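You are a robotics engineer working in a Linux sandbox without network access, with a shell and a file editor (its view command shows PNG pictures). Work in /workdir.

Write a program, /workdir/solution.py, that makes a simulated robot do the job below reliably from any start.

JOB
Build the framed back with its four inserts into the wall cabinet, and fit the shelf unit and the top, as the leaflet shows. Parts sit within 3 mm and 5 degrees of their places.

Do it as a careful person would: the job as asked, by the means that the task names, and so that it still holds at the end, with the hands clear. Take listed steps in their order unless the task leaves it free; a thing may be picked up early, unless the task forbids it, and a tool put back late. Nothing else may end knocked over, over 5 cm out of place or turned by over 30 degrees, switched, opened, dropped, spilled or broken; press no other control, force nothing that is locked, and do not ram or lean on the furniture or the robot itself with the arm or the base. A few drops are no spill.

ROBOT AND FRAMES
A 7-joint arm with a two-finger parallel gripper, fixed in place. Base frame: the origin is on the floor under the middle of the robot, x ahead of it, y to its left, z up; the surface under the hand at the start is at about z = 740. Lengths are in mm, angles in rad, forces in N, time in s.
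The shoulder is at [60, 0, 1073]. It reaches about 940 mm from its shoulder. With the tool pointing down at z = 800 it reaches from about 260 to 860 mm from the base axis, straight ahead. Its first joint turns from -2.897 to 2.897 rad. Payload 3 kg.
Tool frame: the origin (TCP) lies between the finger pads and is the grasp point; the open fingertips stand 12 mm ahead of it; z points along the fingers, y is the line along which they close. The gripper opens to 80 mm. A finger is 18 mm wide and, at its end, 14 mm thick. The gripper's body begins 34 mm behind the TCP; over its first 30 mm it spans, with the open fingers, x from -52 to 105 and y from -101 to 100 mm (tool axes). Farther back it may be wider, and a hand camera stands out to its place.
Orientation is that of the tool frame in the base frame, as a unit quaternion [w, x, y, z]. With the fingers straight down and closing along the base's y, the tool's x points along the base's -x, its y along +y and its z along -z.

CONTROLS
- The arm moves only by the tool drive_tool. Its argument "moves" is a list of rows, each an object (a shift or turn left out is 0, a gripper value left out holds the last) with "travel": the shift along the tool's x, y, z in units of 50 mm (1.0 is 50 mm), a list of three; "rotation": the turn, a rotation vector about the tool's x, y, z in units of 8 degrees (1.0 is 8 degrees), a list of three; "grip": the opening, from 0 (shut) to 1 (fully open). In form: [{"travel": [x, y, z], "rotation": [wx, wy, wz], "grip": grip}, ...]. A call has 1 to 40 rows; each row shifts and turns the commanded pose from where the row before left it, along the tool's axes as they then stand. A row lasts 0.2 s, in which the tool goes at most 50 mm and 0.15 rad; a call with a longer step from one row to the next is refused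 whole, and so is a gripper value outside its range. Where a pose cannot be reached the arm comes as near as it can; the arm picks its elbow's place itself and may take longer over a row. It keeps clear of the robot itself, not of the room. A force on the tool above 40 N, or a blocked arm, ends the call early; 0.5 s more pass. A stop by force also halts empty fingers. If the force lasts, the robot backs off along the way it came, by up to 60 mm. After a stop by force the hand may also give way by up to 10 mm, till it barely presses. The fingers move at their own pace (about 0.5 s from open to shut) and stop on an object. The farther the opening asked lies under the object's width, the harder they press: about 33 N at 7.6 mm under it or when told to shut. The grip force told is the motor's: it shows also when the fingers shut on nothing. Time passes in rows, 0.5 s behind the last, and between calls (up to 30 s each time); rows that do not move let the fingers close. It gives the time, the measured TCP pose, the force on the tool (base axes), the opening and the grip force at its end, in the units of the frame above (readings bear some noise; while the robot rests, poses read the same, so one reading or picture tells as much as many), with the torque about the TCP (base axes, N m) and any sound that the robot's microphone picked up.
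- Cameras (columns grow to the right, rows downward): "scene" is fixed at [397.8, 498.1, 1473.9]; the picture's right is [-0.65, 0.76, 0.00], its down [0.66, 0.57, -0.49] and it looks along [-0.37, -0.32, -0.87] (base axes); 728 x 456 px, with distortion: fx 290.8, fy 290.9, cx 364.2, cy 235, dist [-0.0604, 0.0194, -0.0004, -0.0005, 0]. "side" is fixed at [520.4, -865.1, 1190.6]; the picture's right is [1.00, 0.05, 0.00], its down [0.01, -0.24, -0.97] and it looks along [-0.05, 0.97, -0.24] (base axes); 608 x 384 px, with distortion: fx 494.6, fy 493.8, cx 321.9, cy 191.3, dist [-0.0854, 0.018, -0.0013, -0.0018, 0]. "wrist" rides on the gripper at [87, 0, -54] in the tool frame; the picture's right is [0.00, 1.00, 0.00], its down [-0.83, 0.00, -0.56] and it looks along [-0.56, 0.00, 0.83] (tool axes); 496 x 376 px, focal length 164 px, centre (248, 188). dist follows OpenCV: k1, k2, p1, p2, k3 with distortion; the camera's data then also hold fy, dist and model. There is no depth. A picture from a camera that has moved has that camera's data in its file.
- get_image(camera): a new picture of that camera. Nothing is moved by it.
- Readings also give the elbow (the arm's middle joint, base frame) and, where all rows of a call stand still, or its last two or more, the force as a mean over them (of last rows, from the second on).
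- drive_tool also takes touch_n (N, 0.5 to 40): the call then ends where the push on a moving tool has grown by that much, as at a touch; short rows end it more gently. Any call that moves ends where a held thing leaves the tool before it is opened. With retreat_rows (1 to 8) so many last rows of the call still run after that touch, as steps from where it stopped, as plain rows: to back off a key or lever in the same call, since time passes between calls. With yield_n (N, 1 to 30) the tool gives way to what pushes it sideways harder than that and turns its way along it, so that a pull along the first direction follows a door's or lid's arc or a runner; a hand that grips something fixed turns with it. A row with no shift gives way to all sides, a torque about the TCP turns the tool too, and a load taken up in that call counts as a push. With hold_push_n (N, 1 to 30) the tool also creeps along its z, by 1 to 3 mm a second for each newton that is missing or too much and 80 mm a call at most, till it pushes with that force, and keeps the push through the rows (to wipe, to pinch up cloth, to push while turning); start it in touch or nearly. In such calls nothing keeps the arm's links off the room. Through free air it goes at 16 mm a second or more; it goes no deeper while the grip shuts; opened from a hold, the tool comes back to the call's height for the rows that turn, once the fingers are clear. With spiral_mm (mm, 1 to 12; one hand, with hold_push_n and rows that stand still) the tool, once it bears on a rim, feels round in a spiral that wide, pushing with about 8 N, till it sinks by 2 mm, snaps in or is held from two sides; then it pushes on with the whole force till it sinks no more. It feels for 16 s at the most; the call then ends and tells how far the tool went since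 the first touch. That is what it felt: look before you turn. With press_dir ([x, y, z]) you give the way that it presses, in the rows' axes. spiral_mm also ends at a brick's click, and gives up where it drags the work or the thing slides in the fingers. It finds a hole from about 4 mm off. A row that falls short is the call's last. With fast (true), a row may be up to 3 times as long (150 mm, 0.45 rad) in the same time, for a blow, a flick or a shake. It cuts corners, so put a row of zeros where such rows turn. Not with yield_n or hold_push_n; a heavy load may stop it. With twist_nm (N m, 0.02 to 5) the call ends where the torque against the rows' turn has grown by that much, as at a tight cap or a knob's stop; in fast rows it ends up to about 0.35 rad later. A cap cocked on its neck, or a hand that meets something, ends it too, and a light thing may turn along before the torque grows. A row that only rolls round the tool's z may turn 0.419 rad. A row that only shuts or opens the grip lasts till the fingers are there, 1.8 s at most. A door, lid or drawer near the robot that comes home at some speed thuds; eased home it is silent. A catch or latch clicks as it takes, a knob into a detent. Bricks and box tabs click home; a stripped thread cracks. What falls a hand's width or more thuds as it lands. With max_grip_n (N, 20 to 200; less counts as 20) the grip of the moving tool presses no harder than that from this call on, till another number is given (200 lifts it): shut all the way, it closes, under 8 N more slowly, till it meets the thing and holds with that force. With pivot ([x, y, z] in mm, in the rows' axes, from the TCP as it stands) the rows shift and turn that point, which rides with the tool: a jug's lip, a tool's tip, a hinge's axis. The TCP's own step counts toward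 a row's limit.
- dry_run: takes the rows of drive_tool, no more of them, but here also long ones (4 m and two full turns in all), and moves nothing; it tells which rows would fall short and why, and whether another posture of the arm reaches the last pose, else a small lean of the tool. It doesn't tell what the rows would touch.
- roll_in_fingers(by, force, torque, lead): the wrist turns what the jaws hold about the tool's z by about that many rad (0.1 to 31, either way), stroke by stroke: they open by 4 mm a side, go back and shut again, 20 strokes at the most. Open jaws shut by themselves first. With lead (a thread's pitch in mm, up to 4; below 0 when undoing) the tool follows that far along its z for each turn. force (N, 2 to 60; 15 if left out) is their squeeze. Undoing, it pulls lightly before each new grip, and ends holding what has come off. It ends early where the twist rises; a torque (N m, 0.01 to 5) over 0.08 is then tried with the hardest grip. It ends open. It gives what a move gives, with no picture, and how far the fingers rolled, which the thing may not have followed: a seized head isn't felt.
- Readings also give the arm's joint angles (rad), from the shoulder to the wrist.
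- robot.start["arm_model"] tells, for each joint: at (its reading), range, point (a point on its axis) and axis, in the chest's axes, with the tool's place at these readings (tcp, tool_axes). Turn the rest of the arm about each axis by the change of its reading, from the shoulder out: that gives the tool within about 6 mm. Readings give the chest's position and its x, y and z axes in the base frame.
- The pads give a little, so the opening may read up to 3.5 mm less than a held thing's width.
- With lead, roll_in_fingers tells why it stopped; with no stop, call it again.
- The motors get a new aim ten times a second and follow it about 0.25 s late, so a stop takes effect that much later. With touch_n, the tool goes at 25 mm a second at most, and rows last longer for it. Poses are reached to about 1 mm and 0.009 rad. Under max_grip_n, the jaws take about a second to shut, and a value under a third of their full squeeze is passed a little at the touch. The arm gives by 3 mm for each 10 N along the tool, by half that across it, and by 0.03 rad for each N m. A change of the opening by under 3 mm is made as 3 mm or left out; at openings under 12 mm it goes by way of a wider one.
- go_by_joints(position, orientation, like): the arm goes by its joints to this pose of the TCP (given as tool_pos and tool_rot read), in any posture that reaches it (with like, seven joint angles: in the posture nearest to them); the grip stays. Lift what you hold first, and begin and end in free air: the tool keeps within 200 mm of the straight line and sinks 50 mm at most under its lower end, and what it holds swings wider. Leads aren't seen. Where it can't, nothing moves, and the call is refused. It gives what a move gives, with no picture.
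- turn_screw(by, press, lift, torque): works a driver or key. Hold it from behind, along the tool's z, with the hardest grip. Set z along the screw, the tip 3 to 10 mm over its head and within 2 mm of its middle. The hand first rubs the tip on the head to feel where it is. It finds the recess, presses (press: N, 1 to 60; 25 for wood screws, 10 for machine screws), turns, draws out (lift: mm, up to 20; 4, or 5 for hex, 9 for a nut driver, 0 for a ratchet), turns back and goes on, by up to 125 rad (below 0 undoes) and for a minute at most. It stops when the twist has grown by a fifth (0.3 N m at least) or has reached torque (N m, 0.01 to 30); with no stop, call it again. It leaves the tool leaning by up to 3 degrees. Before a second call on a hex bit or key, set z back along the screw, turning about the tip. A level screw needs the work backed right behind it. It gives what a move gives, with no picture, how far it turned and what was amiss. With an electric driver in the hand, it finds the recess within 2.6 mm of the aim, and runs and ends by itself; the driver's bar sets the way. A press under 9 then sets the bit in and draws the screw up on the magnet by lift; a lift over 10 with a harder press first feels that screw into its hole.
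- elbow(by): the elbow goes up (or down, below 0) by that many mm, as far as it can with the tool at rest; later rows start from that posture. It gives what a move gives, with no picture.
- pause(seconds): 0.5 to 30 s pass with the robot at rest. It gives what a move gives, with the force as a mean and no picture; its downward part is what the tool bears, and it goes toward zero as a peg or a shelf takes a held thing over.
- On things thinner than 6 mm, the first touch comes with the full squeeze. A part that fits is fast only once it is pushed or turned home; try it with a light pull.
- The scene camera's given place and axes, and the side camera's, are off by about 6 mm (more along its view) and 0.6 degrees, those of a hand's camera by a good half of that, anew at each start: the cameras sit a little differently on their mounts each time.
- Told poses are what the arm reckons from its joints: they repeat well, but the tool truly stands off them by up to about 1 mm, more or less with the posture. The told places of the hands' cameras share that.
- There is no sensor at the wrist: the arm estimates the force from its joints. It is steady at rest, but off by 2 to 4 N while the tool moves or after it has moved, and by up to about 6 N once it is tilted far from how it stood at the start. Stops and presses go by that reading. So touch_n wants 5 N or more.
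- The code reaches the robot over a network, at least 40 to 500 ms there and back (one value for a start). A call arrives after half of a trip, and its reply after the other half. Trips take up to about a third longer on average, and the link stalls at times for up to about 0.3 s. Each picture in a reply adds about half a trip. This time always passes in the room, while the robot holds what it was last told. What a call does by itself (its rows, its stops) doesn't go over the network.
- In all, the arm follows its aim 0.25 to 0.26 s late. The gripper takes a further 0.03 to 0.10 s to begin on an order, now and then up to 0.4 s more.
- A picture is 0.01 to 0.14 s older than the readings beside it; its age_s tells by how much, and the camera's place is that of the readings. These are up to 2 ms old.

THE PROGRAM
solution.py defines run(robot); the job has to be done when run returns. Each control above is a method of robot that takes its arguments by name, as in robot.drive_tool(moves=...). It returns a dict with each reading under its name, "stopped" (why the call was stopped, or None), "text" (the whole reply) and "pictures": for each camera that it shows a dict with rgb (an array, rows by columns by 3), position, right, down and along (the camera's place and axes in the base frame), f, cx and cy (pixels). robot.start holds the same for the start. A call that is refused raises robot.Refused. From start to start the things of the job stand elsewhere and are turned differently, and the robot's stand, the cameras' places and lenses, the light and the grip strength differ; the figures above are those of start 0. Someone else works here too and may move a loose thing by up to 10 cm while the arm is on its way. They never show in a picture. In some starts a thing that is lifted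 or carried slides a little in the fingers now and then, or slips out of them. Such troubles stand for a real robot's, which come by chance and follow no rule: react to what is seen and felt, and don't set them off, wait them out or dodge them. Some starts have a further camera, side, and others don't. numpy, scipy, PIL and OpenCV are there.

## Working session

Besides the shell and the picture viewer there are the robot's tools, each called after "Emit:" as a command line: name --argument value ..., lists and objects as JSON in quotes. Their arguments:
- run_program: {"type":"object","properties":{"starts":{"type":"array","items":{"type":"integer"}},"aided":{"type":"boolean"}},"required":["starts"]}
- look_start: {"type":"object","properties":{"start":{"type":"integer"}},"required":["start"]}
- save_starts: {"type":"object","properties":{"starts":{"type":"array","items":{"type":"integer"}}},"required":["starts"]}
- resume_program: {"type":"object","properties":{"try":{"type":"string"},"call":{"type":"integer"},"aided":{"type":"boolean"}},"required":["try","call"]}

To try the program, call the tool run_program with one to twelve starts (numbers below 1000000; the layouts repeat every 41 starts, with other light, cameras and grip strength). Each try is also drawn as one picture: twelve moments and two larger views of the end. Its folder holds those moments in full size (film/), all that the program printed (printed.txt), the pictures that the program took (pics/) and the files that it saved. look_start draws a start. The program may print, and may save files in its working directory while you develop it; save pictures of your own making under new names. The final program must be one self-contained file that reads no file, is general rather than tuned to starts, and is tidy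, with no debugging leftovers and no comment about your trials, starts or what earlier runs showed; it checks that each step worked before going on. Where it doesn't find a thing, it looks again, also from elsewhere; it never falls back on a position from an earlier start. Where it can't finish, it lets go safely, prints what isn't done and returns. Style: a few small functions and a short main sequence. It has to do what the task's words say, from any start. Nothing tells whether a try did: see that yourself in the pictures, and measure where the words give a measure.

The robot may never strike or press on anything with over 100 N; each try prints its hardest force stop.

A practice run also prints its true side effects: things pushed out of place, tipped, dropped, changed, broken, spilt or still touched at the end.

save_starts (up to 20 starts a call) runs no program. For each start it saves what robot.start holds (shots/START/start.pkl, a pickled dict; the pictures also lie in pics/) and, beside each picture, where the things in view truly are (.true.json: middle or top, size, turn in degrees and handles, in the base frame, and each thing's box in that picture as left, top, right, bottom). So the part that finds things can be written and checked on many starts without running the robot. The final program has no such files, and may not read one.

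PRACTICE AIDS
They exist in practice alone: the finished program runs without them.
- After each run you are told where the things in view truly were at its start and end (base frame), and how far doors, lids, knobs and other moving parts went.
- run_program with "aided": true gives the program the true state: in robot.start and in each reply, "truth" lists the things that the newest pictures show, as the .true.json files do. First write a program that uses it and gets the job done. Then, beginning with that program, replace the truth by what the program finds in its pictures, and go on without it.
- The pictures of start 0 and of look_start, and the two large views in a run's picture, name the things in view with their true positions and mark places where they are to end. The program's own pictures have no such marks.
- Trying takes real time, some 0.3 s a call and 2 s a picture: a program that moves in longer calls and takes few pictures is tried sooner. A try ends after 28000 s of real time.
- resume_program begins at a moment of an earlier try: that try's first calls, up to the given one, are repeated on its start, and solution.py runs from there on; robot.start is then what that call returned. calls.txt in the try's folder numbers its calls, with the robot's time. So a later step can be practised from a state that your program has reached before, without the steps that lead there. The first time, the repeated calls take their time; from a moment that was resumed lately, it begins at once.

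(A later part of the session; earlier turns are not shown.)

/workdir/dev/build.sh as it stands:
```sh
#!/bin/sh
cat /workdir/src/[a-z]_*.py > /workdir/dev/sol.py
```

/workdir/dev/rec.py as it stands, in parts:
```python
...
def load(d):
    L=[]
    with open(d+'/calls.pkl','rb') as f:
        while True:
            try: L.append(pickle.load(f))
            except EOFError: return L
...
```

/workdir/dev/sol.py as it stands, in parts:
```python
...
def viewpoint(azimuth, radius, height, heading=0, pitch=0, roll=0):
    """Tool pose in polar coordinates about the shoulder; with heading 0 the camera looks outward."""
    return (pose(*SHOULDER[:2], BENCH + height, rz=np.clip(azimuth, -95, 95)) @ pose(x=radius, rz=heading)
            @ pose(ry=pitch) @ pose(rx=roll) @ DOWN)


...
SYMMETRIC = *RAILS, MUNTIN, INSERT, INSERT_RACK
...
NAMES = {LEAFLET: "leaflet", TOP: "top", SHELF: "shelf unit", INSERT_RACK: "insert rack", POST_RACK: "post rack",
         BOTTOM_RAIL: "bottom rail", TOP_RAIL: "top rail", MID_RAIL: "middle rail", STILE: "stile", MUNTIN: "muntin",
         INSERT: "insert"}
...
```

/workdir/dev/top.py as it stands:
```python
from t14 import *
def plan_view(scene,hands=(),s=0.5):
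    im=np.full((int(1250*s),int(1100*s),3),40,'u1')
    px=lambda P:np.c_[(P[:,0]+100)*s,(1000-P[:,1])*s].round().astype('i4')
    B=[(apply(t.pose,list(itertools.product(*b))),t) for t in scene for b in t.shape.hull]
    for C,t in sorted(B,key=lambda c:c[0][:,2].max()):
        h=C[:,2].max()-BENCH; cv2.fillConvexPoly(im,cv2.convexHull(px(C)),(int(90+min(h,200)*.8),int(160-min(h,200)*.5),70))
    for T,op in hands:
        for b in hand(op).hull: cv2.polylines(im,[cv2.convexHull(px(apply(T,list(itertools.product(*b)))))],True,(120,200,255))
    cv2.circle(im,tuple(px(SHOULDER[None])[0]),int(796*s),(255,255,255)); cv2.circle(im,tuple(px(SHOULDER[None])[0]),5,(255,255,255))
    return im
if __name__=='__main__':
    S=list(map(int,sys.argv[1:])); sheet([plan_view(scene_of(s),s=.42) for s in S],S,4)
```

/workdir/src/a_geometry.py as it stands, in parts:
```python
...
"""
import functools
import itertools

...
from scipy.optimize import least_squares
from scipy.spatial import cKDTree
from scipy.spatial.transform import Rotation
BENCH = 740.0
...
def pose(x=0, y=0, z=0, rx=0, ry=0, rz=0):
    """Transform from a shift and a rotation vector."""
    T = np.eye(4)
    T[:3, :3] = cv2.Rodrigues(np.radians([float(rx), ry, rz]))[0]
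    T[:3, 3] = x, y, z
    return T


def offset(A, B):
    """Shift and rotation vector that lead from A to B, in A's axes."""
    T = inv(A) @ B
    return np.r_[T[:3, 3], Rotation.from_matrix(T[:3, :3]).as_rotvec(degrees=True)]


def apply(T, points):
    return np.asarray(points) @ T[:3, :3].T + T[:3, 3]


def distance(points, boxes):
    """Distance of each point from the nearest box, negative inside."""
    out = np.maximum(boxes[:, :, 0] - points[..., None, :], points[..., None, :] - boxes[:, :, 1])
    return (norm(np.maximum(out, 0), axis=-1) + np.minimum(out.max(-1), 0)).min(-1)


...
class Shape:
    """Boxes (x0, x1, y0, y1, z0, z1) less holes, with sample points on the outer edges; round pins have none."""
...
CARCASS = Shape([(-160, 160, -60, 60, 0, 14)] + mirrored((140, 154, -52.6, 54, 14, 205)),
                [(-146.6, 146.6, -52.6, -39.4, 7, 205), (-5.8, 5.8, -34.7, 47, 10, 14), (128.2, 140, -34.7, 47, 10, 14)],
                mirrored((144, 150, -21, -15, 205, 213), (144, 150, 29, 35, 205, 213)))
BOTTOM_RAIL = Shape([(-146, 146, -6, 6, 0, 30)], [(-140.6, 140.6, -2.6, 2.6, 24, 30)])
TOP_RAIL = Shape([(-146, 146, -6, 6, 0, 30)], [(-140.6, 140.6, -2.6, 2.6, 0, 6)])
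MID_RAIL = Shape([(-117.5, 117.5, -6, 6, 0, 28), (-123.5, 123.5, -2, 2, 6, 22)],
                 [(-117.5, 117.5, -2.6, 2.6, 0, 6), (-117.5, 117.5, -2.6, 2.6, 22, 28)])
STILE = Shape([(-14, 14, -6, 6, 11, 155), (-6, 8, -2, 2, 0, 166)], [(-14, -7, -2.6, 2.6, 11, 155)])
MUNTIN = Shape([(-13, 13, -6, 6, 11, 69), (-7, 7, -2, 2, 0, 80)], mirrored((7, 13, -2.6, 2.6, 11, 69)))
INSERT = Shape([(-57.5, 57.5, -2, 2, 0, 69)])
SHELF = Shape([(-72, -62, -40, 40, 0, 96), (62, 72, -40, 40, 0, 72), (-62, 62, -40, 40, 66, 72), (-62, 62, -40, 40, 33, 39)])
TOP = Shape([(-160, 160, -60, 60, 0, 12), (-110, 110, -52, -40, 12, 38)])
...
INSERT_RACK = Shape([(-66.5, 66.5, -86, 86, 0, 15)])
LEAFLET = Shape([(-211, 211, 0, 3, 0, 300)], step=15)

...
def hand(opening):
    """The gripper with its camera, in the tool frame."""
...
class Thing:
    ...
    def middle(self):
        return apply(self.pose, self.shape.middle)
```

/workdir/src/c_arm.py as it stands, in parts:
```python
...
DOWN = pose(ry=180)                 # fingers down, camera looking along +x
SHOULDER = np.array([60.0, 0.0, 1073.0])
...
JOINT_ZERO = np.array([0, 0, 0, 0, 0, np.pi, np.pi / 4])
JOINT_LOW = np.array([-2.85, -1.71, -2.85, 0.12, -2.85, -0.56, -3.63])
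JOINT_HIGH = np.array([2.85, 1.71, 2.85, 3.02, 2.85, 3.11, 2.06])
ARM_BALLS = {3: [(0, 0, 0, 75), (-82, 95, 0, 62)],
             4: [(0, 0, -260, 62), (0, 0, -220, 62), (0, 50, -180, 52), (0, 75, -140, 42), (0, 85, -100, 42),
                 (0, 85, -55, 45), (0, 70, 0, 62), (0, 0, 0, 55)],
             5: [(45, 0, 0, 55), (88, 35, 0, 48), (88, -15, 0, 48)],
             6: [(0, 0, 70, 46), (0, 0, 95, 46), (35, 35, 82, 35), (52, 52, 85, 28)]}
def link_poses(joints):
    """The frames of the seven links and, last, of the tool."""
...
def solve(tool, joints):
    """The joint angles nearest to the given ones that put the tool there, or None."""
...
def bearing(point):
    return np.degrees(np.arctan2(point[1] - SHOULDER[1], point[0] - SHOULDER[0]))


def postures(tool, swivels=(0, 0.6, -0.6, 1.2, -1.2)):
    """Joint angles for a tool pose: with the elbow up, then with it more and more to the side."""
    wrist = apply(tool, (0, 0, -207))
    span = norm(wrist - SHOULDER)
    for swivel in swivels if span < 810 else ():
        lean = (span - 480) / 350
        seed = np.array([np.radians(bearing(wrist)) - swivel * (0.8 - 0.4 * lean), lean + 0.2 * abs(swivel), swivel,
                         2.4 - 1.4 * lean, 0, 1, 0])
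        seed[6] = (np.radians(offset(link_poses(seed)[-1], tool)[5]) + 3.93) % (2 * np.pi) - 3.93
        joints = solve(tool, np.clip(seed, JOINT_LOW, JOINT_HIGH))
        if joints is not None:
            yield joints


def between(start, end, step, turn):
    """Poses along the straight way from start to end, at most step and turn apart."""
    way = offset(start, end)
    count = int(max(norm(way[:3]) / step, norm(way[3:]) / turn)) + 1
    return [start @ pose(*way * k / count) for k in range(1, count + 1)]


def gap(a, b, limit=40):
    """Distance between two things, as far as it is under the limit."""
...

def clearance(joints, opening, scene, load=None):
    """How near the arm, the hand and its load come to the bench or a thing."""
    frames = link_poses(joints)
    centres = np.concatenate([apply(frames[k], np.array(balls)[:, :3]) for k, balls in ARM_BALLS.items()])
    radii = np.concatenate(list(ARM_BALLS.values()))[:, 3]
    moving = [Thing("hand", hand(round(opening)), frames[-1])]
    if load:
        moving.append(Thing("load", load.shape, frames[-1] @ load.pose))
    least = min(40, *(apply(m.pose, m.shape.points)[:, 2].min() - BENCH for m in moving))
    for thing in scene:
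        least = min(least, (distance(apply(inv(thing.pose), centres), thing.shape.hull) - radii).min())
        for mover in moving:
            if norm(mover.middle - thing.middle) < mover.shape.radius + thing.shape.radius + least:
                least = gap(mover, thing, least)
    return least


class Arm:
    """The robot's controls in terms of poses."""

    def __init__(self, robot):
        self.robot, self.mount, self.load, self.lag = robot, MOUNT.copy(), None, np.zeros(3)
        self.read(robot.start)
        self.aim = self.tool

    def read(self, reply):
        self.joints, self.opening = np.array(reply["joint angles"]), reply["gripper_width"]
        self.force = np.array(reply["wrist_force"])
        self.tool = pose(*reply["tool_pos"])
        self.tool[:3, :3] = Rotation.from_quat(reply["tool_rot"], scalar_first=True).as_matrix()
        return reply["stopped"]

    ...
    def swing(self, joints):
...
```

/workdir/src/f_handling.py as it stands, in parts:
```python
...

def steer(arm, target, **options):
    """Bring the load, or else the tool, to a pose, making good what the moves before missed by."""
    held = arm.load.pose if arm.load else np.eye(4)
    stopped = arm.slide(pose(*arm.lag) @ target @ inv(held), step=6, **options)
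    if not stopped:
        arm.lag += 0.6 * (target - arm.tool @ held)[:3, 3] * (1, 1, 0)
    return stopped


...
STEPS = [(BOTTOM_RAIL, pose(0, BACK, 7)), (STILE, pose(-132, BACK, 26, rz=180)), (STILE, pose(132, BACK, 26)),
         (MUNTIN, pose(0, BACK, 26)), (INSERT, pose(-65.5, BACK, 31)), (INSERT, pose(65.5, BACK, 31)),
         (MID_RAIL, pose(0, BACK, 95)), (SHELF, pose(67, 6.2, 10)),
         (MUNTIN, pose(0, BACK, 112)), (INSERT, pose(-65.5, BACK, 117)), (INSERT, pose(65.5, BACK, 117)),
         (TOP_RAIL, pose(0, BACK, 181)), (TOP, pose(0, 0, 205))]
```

```bash
cd /workdir; grep -A22 'STEP 3' runs/021_start5/log.txt | cut -c1-150; python - <<'EOF'
import sys; sys.path.insert(0,'dev')
import rec
L=rec.load('runs/021_start5')
for n in (132,133,134): print(n,L[n][0],L[n][2]['text'][:700] if not isinstance(L[n][2],str) else L[n][2]); print()
EOF
```

```text
STEP 3 muntin
   grasp muntin 1.0 [  -0.      0.    -60.     18.82    0.   -179.01] [  0. -46.  26.   0.   0.   0.] [ 1.69  0.45 -0.07  1.82 -0.13  1.04 -0.66]
   travel 36 39 2
  #123 go_by t=154.7 p=[46.6, 540.1, 1200.1] F=[-1.7, 0.1, -0.7] T=[0.18, -0.04, -0.03] w=19.0 
  #124 go_by t=156.2 p=[45.7, 614.0, 925.2] F=[-0.7, 0.9, 0.1] T=[-0.11, -0.07, 0.04] w=19.0 
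  #125 drive t=156.9 p=[45.8, 613.9, 925.1] F=[-0.6, 0.8, 0.3] T=[-0.11, -0.07, 0.02] w=19.0 
  #127 picture
   far fit 0.76 [-0.26 -0.37  0.09 -0.    0.   -0.06]
  #128 drive t=159.3 p=[45.2, 614.0, 839.4] F=[-2.6, -0.6, -0.2] T=[0.07, -0.11, 0.35] w=19.0 
  #130 picture
   near fit 0.84 [ 0.18  0.36 -0.01  0.03 -0.01  0.23]
  #131 drive t=162.5 p=[45.3, 613.8, 804.9] F=[-3.9, -0.5, -1.3] T=[0.24, -0.35, 0.33] w=19.0 
  #132 drive t=163.5 p=[45.2, 613.8, 805.0] F=[-3.8, -0.5, -1.5] T=[0.21, -0.32, 0.35] w=12.0 
   gripped 12.0 [-0.04  0.2   0.13  0.   -0.03 -0.26]
  #133 drive t=164.6 p=[45.5, 613.9, 830.3] F=[-1.7, 1.1, -2.4] T=[-0.1, -0.03, -0.22] w=11.1 
  #134 drive t=165.8 p=[45.9, 613.3, 924.8] F=[-1.8, 0.2, -2.1] T=[-0.08, -0.13, 0.01] w=11.1 
   travel 37 40 2
  #135 go_by t=169.8 p=[367.2, 439.8, 1199.7] F=[-0.2, 0.0, -1.2] T=[-0.11, -0.01, -0.03] w=10.9 
  #136 go_by t=171.1 p=[367.8, 440.1, 1025.5] F=[-1.5, 0.8, -1.4] T=[-0.1, -0.1, 0.17] w=10.9 
  #138 picture
   fit muntin 0.67 [-0.04  0.45 -0.12  0.41  0.    0.08] 0.66 [-0.37  0.44  0.01  0.39  1.03  0.07]
   fit carcass 0.85 [-0.06  0.3  -0.05 -0.    0.    0.13] 0.85 [-0.06  0.32 -0.08 -0.    0.    0.14]
       bot 0.80 [ 0.3 -0.1 -0.4] sti 0.00 [-0.9  0.5 -0. ] sti 0.77 [ 0.8  0.5 -0.2]
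132 drive_tool clock: 163.5
tool_pos: [45.2, 613.8, 805.0]
tool_rot: [0.04, 0.921, -0.377, 0.096]
wrist_force: [-3.8, -0.5, -1.5]
mean force: [-3.89, -0.51, -1.44]
torque: [0.21, -0.32, 0.35]
gripper_width: 12.0
grip_force: 44.1
joint angles: [1.669, 0.653, -0.047, 1.826, -0.148, 0.824, -0.627]
elbow: [39.3, 257.1, 1274.0]
joints allow a turn about the tool's z of: [2.793, -3.491]
chest position: [-0.0, -0.0, 1072.9]
chest axes: [[1.0, 0.0, 0.0], [0.0, 1.0, 0.0], [0.0, 0.0, 1.0]]

133 drive_tool clock: 164.6
tool_pos: [45.5, 613.9, 830.3]
tool_rot: [0.04, 0.921, -0.377, 0.096]
wrist_force: [-1.7, 1.1, -2.4]
torque: [-0.1, -0.03, -0.22]
gripper_width: 11.1
grip_force: 43.6
joint angles: [1.663, 0.604, -0.042, 1.833, -0.15, 0.867, -0.632]
elbow: [41.1, 246.9, 1286.0]
joints allow a turn about the tool's z of: [2.793, -3.316]
chest position: [-0.0, -0.0, 1072.9]
chest axes: [[1.0, 0.0, 0.0], [0.0, 1.0, 0.0], [0.0, 0.0, 1.0]]

134 drive_tool clock: 165.8
tool_pos: [45.9, 613.3, 924.8]
tool_rot: [0.041, 0.921, -0.377, 0.095]
wrist_force: [-1.8, 0.2, -2.1]
torque: [-0.08, -0.13, 0.01]
gripper_width: 11.1
grip_force: 44.3
joint angles: [1.644, 0.443, -0.017, 1.817, -0.15, 1.042, -0.649]
elbow: [46.0, 210.0, 1323.0]
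joints allow a turn about the tool's z of: [2.793, -3.142]
chest position: [-0.0, 0.1, 1072.9]
chest axes: [[1.0, 0.0, 0.0], [0.0, 1.0, -0.0001], [0.0, 0.0001, 1.0]]
```

```bash
cd /workdir
python - <<'EOF'
p='src/c_arm.py'; s=open(p).read()
s=s.replace("JOINT_LOW = np.array([-2.85, -1.71, -2.85, 0.12,","JOINT_LOW = np.array([-2.85, -1.71, -2.85, 0.6,")
old=s[s.index("    wrist = apply(tool, (0, 0, -207))"):s.index("        lean = (span")]
new='''    wrist = apply(tool, (0, 0, -207))
    span, shoulder = norm(wrist - SHOULDER), apply(inv(tool), SHOULDER)
    for swivel in swivels if np.hypot(shoulder[2] + 207, norm(shoulder[:2]) - 88) < 717 else ():
'''
s=s.replace(old,new)
old=s[s.index("def clearance("):s.index("class Arm:")]
new='''def hand_room(tool, opening, scene, load=None):
    """How near the hand and its load come to the bench or a thing."""
    moving = [Thing("hand", hand(round(opening)), tool)] + ([Thing("load", load.shape, tool @ load.pose)] if load else [])
    least = min(40, *(apply(m.pose, m.shape.points)[:, 2].min() - BENCH for m in moving))
    for mover, thing in itertools.product(moving, scene):
        if least > -5 and norm(mover.middle - thing.middle) < mover.shape.radius + thing.shape.radius + least:
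            least = gap(mover, thing, least)
    return least


def arm_room(joints, scene):
    """How near the arm's links come to the bench or a thing."""
    frames = link_poses(joints)
    centres = np.concatenate([apply(frames[k], np.array(balls)[:, :3]) for k, balls in ARM_BALLS.items()])
    radii = np.concatenate(list(ARM_BALLS.values()))[:, 3]
    distances = [centres[:, 2] - BENCH] + [distance(apply(inv(t.pose), centres), t.shape.hull) for t in scene]
    return (distances - radii).min()


'''
s=s.replace(old,new)
open(p,'w').write(s)
p='src/a_geometry.py'; s=open(p).read()
s=s.replace("LEAFLET = Shape(","TRAY = Shape([(-50, 50, -76, 76, 0, 18)])\nSCRAP = Shape([(-57.5, 57.5, -34.5, 34.5, 0, 4)])\nLEAFLET = Shape(")
s=s.replace("import functools\n","import collections\nimport functools\n")
s=s.replace("import cKDTree","import Delaunay, cKDTree")
open(p,'w').write(s)
EOF
cat > src/e_planning.py <<'EOF'
# ---------------------------------------------------------------- planning

# Where the fingers may take a part: the thickness between them, the grip's frame, shifts along it and up from it.
GRIPS = {BOTTOM_RAIL: (12, pose(z=22), (0, 25, 50, 75, 100, 120, 136), (0, 3)),
         MID_RAIL: (12, pose(z=18), (0, 25, 50, 75, 95, 110), (0, 7)),
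         TOP_RAIL: (12, pose(z=18), (0, 25, 50, 75, 100, 120, 136), (0, 7)),
         STILE: (12, pose(x=-5, z=143), (0, 7), (0, 6)),
         MUNTIN: (12, pose(z=54), (0,), (0, 6)),
         INSERT: (4, pose(z=46), (0, 15, 30, 45), (0, 12)),
         SHELF: (10, pose(x=-67, z=88, rz=90), (0, 18, 32), (0, 4)),
         TOP: (12, pose(y=-46, z=28), (0, 25, 50, 75, 100), (0, 4))}
Hold = collections.namedtuple("Hold", "cost grasp lean opening joints seat")


def raised(place, height):
    return pose(z=height) @ place


def ajar(shape):
    """The opening at which the fingers just clear a part."""
    return max(GRIPS[shape][0] + 5, 13)


@functools.cache
def grasps(shape):
    """Tool poses in a part's frame with their costs, the best first."""
    _, frame, shifts, rises = GRIPS[shape]
    found = []
    for x, z, turn, tilt in itertools.product({*shifts, *np.negative(shifts)}, rises, (0, 180), (0, -12, 12, -24, 24, -36, -48)):
        grasp = frame @ pose(x, 0, z, rz=turn) @ DOWN @ pose(ry=tilt)
        if gap(Thing("hand", hand(ajar(shape)), grasp), Thing("part", shape, np.eye(4))) > 2:
            found.append(((x / (25 if shape is TOP else 35)) ** 2 + z / 4 + abs(tilt) / 12, grasp))
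    return sorted(found, key=lambda f: f[0])


def reach(tool, height, opening, scene, limit=np.inf):
    """Cost and posture for coming straight down to a pose from a height; no posture where the cost is over the limit."""
    def tightness(room):
        return max(0, 12 - room) / 3 + max(0, 3 - room) * 3 if room > 0 else np.inf

    base = tightness(hand_room(tool, opening, scene))
    best = (limit - base, None)
    for extra, joints in enumerate(postures(tool) if best[0] > 0 else ()):
        way = [joints]
        while len(way) < 3 and way[-1] is not None:
            way.append(solve(raised(tool, height * len(way) / 2), way[-1]))
        if way[-1] is not None:
            margin = np.minimum(way - JOINT_LOW, JOINT_HIGH - way).min()
            cost = extra + tightness(arm_room(joints, scene) - 3) + max(0, 0.2 - margin) * 20
            best = min(best, (cost, way[-1]), key=lambda b: b[0])
        if best[0] <= extra + 1:
            break
    return (np.inf, None) if best[1] is None else (base + best[0], best[1])


def take(part, grasp, scene, limit):
    """The best way to close on a part with a grasp, or None; on the bench, the hand may be offset or lean sideways."""
    loose, best = part.pose[2, 3] < BENCH + 2, None
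    for y, roll in ((0, 0), (1.5, 0), (-1.5, 0), (0, 9), (0, -9), (0, 18), (0, -18))[:7 if loose else 1]:
        lean, opening, extra = pose(y=y, rx=roll), ajar(part.shape) + abs(roll) / 2.2, abs(y) + abs(roll) / 1.5
        if extra < limit:
            cost, joints = reach(part.pose @ grasp @ lean, 90, opening, scene, limit - extra)
            if joints is not None:
                best, limit = Hold(cost + extra, grasp, lean, opening, joints, None), cost + extra
    return best


def choose_hold(part, seat, scene, limit=25):
    """The hold that best suits both where a part is and its seat, or None."""
    best = None
    for cost, grasp in grasps(part.shape):
        for turned in [seat, seat @ pose(rz=180)][:1 + (part.shape in SYMMETRIC)] if cost < limit else ():
            if (turned @ grasp)[0, 0] * seat[0, 3] > 1 and part.shape is not SHELF:
                continue                    # a side wall would stand between camera and part
            goal = scene[0].pose @ turned @ grasp
            hold = hand_room(goal, ajar(part.shape), scene) > 0 and take(part, grasp, scene, limit - cost)
            if hold:
                total = cost + hold.cost + reach(goal, 225 - seat[2, 3], ajar(part.shape), scene, limit - cost - hold.cost)[0]
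                if total < limit:
                    best, limit = hold._replace(cost=total, seat=turned), total
    return best


def choose_drag(part, seat, scene, later):
    """A hold for dragging a part, and a free spot from which it can be taken to its seat in the later scene; or None."""
    holds = [hold._replace(cost=hold.cost + cost / 4) for cost, grasp in grasps(part.shape)
             if (hold := take(part, grasp, scene, 20))]
    holds.sort(key=lambda hold: hold.cost)
    bench = Delaunay(np.concatenate([apply(t.pose, t.shape.points[::20])[:, :2] for t in scene + [part]]))
    room = min(6, *(gap(part, thing) - 1 for thing in scene))
    moves = itertools.product((0, 35, -35, 70, -70, 110, -110), (0, 35, -35, 70, -70), (0, 25, -25))
    for x, y, turn in sorted(moves, key=lambda m: norm(m * np.array([1, 1, 2])))[1:] if holds else ():
        way = [Thing(part.name, part.shape, T) for T in between(part.pose, part.pose @ pose(x, y, rz=turn), 12, 5)]
        if (bench.find_simplex(way[-1].middle[:2]) >= 0 and all(gap(a, b) > room for a in way for b in scene)
                and choose_hold(way[-1], seat, later, 12)):
            for hold in holds[:12]:
                if (all(hand_room(a.pose @ hold.grasp, hold.opening, scene) > 1 for a in way)
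                        and reach(way[-1].pose @ hold.grasp, 90, hold.opening, scene, 15)[1] is not None):
                    return hold, way[-1].pose
    return None


def overhead(joints):
    """The posture with the tool turned the same way, but high up and well within reach."""
    tool = link_poses(joints)[-1]
    radius = np.clip(norm((tool[:3, 3] - SHOULDER)[:2]), 380, 540)
    tool[:3, 3] = viewpoint(bearing(tool[:3, 3]), radius, 460)[:3, 3]
    return solve(tool, joints)


def travel(arm, goal, scene):
    """Go by the joints to a posture, over the top of things where the direct way is not free."""
    def room(*way):
        steps = [q for a, b in zip(way, way[1:]) for q in np.linspace(a, b, int(abs(b - a).max() / 0.06) + 2)]
        return min(min(arm_room(q, scene), hand_room(link_poses(q)[-1], arm.opening, scene, arm.load)) for q in steps)

    up, down = overhead(arm.joints), overhead(goal)
    enough, best = min(room(arm.joints, arm.joints), room(goal, goal)) - 3, (-np.inf, None)
    for route in ([goal], [down, goal], [up, goal], [up, down, goal]):
        if best[0] < enough and all(q is not None for q in route):
            best = max(best, (room(arm.joints, *route), route), key=lambda b: b[0])
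    print("   travel", round(enough), round(best[0]), len(best[1]))
    for joints in best[1]:
        arm.swing(joints)


EOF
sed -i 's/^def steer(arm/BACK = -46                          # the middle plane of the framed back, in the carcass'"'"'s frame\n\n\ndef steer(arm/' src/f_handling.py
dev/build.sh; cat > dev/t14.py <<'EOF'
from dv import *
import io,contextlib
SH={v:k for k,v in NAMES.items()}; SH['carcass']=CARCASS
def scene_of(st): return [Thing(n,SH[n],T) for n,T in pickle.load(open(f'/workdir/tmp/scene{st}.pkl','rb'))]
if __name__=='__main__':
  for st in map(int,sys.argv[1:]):
    if not os.path.exists(f'/workdir/tmp/scene{st}.pkl'): continue
    scene=scene_of(st); out=f'{st:2d}:'; t0=time.time()
    for sh,seat in STEPS:
        best=None
        for p in [t for t in scene if t.shape is sh and t.seat is None]:
            h=choose_hold(p,seat,[t for t in scene if t is not p],best[0].cost if best else 25)
            if h: best=h,p
        if best: h,part=best; seat=h.seat; out+=' %4.0f%s'%(h.cost,'r' if abs(h.lean[1,2])>.01 else 'y' if h.lean[1,3] else ' ')
        else:
            part=p; o=[t for t in scene if t is not p]; d=choose_drag(p,seat,o,o) if sh not in(STILE,MUNTIN,INSERT) else None
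            out+=' D%s'%offset(p.pose,d[1])[[0,1,5]].round().astype(int) if d else '  --- '
        part.pose=scene[0].pose@seat; part.seat=seat
    print(out,'%.0fs'%(time.time()-t0),flush=True)
EOF
cd dev; (python t14.py $(seq 0 2 39) > ../tmp/o1.txt 2>&1 & python t14.py $(seq 1 2 39) > ../tmp/o2.txt 2>&1; wait); sort -n ../tmp/o1.txt ../tmp/o2.txt
```

```text
 0:   10     3     4     2     3     4     5     0     0     3     6     3     1  7s
 1:    4     3     6     2     2     4     3     0     0     3     1     6     1  8s
 2:    3     3     4     2     1     2  D[ 0  0 25]    5     0     3     4     4     2  16s
 3:   10     3     4     2     2     5     5     0     0     3     3     3     2  5s
 4: D[  0 -35   0]    3    11     2     1     1  D[-35   0 -25]    6r    0     1     0     4  D[  0   0 -25] 18s
 5:   21r    3    10     2     1     1    19     2     0     1     2     3     1  7s
 6:   18     4     5     2     1     2     6     0     0     3     2     3     7  7s
 7: D[-35   0   0]    3     5     2     1     1  D[-35   0   0]    0     0     2     2     3     4  10s
 8:   18r    3     5     2     2     4     4     0     0     3     3     3     2  7s
 9:    3     3     6     2     1     1    15y    0     0     2     5     3     9  5s
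10:   18r    3     6     2     1     2     8     2     0     3     3     3     1  5s
11:    7     3     5     2     3     4    14     0     0     4     5     3     1  6s
12:   10     3     6     2     1     2    12     0     0     3     6     3     1  6s
13:    9     3     5     2     1     2   ---     1     0     3     4     4    19y 33s
14:   11     7    11     2     4     2    13r    0     0     3     1     4     6  7s
15:   17r    3     4     2     1     2    19y    0     0     3     2     3    15r 7s
16:    3     3    10     2     1     1     6     0     0     1     2     3     1  4s
17:    8     3     4     2     1     1     7     0     0     3     3     3     2  5s
18:    5     3     5     2     1     2     3     0     0     3     6     4     5  6s
20:    3     3     4     2     1     2    18     0     0     3     1     3     6  6s
21: D[35  0  0]    3     5     2     1     2     6     1     0     3     2     3     3  9s
22:    5     3     5     2     1     2    20     0     0     3     3     3     5y 5s
23:   10r    3     4     2     1     2  D[35  0  0]    0     0     3     4     3    15  10s
24: D[70  0  0]    5   ---     2     1     2     5     0     0     3     2     3     1  16s
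25:    5     3     4     2     3     4     3     0     0     3     1     3     2  4s
26:   11     3     4     2     2     3    17     0     0     3     4     3     2  7s
29:   13     3     4     2     1     1     3    14r    0     0     1     4     7r 5s
30:   18r    3     4     2     1     1     8    14r    0     3     3     3   ---  9s
31:   12     3     5     2     1     1     6     0     0     2     1     5    12  8s
32:    4     3     7     2     1     2     3     0     0     1     1     5   ---  6s
34:    7     3     4     2     1     2     3     0     0     3     4     3     2  3s
35:    6     3     5     2     2     4     3  D[35  0 25]    0     3     4     4   ---  15s
36:   17y    3     5     2     1     1     3     0     0     2     4    12    14  8s
37:  ---     3   ---     2     1     4  D[-70   0   0]    0     0     4    15    10r    1  19s
38:    6     3     4     2     1     2     3     2     0     3     4     3    16r 6s
39:   20r    3     4     2     1     2    18y    1     0     3     1     4     2  6s
```

```bash
cd /workdir/dev && cat > t21.py <<'EOF'
from t14 import *
st=int(sys.argv[1]); sc=scene_of(st); p=[t for t in sc if t.name==sys.argv[2]][-1]; o=[t for t in sc if t is not p]
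if p.shape is TOP: o=[t for t in o if t.shape in (CARCASS,LEAFLET,POST_RACK,INSERT_RACK)]
f=GRIPS[p.shape][1]; out=[]
for x in eval(sys.argv[3]):
  for turn in (0,180):
    for tilt in (0,-12,-24,-36,-48,-60,12,24,36):
      for roll in (0,9,-9,18,-18,27,-27):
        T=p.pose@f@pose(x,0,4,rz=turn)@DOWN@pose(ry=tilt)@pose(rx=roll); sh=apply(inv(T),SHOULDER); span=np.hypot(sh[2]+207,norm(sh[:2])-88)
        if span<722:
            r=hand_room(T,17+abs(roll)/2.2,o); own=gap(Thing('h',hand(round(17+abs(roll)/2.2)),T),p)
            out.append((round(min(r,own+1),1),x,turn,tilt,roll,round(span),len(list(postures(T)))if r>-3 else None))
for l in sorted(out,key=lambda l:-l[0])[:8]: print(*l)
EOF
python t21.py 37 'bottom rail' '(100,120,136,143,-100,-120,-136,-143)'; echo; python t21.py 35 top '(50,75,100,107,-50,-75,-100,-107)'; python top.py 13 30 32 37
```

```text
-5.0 120 0 0 27 655 None
-5.0 120 180 0 -27 655 None
-5.1 143 0 36 0 653 None
-5.2 136 0 36 9 638 None
-5.4 120 0 -12 9 715 None
-5.4 120 0 -12 27 675 None
-5.4 120 180 12 -27 675 None
-5.5 136 0 24 9 647 None

0.0 100 0 12 18 712 5
0.0 100 180 -12 -18 712 5
-0.1 50 0 36 18 719 0
-0.5 75 0 24 18 713 5
-0.5 75 180 -24 -18 713 5
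-1.7 107 0 12 18 707 5
-1.7 107 180 -12 -18 707 5
-2.9 50 0 36 27 714 5
```

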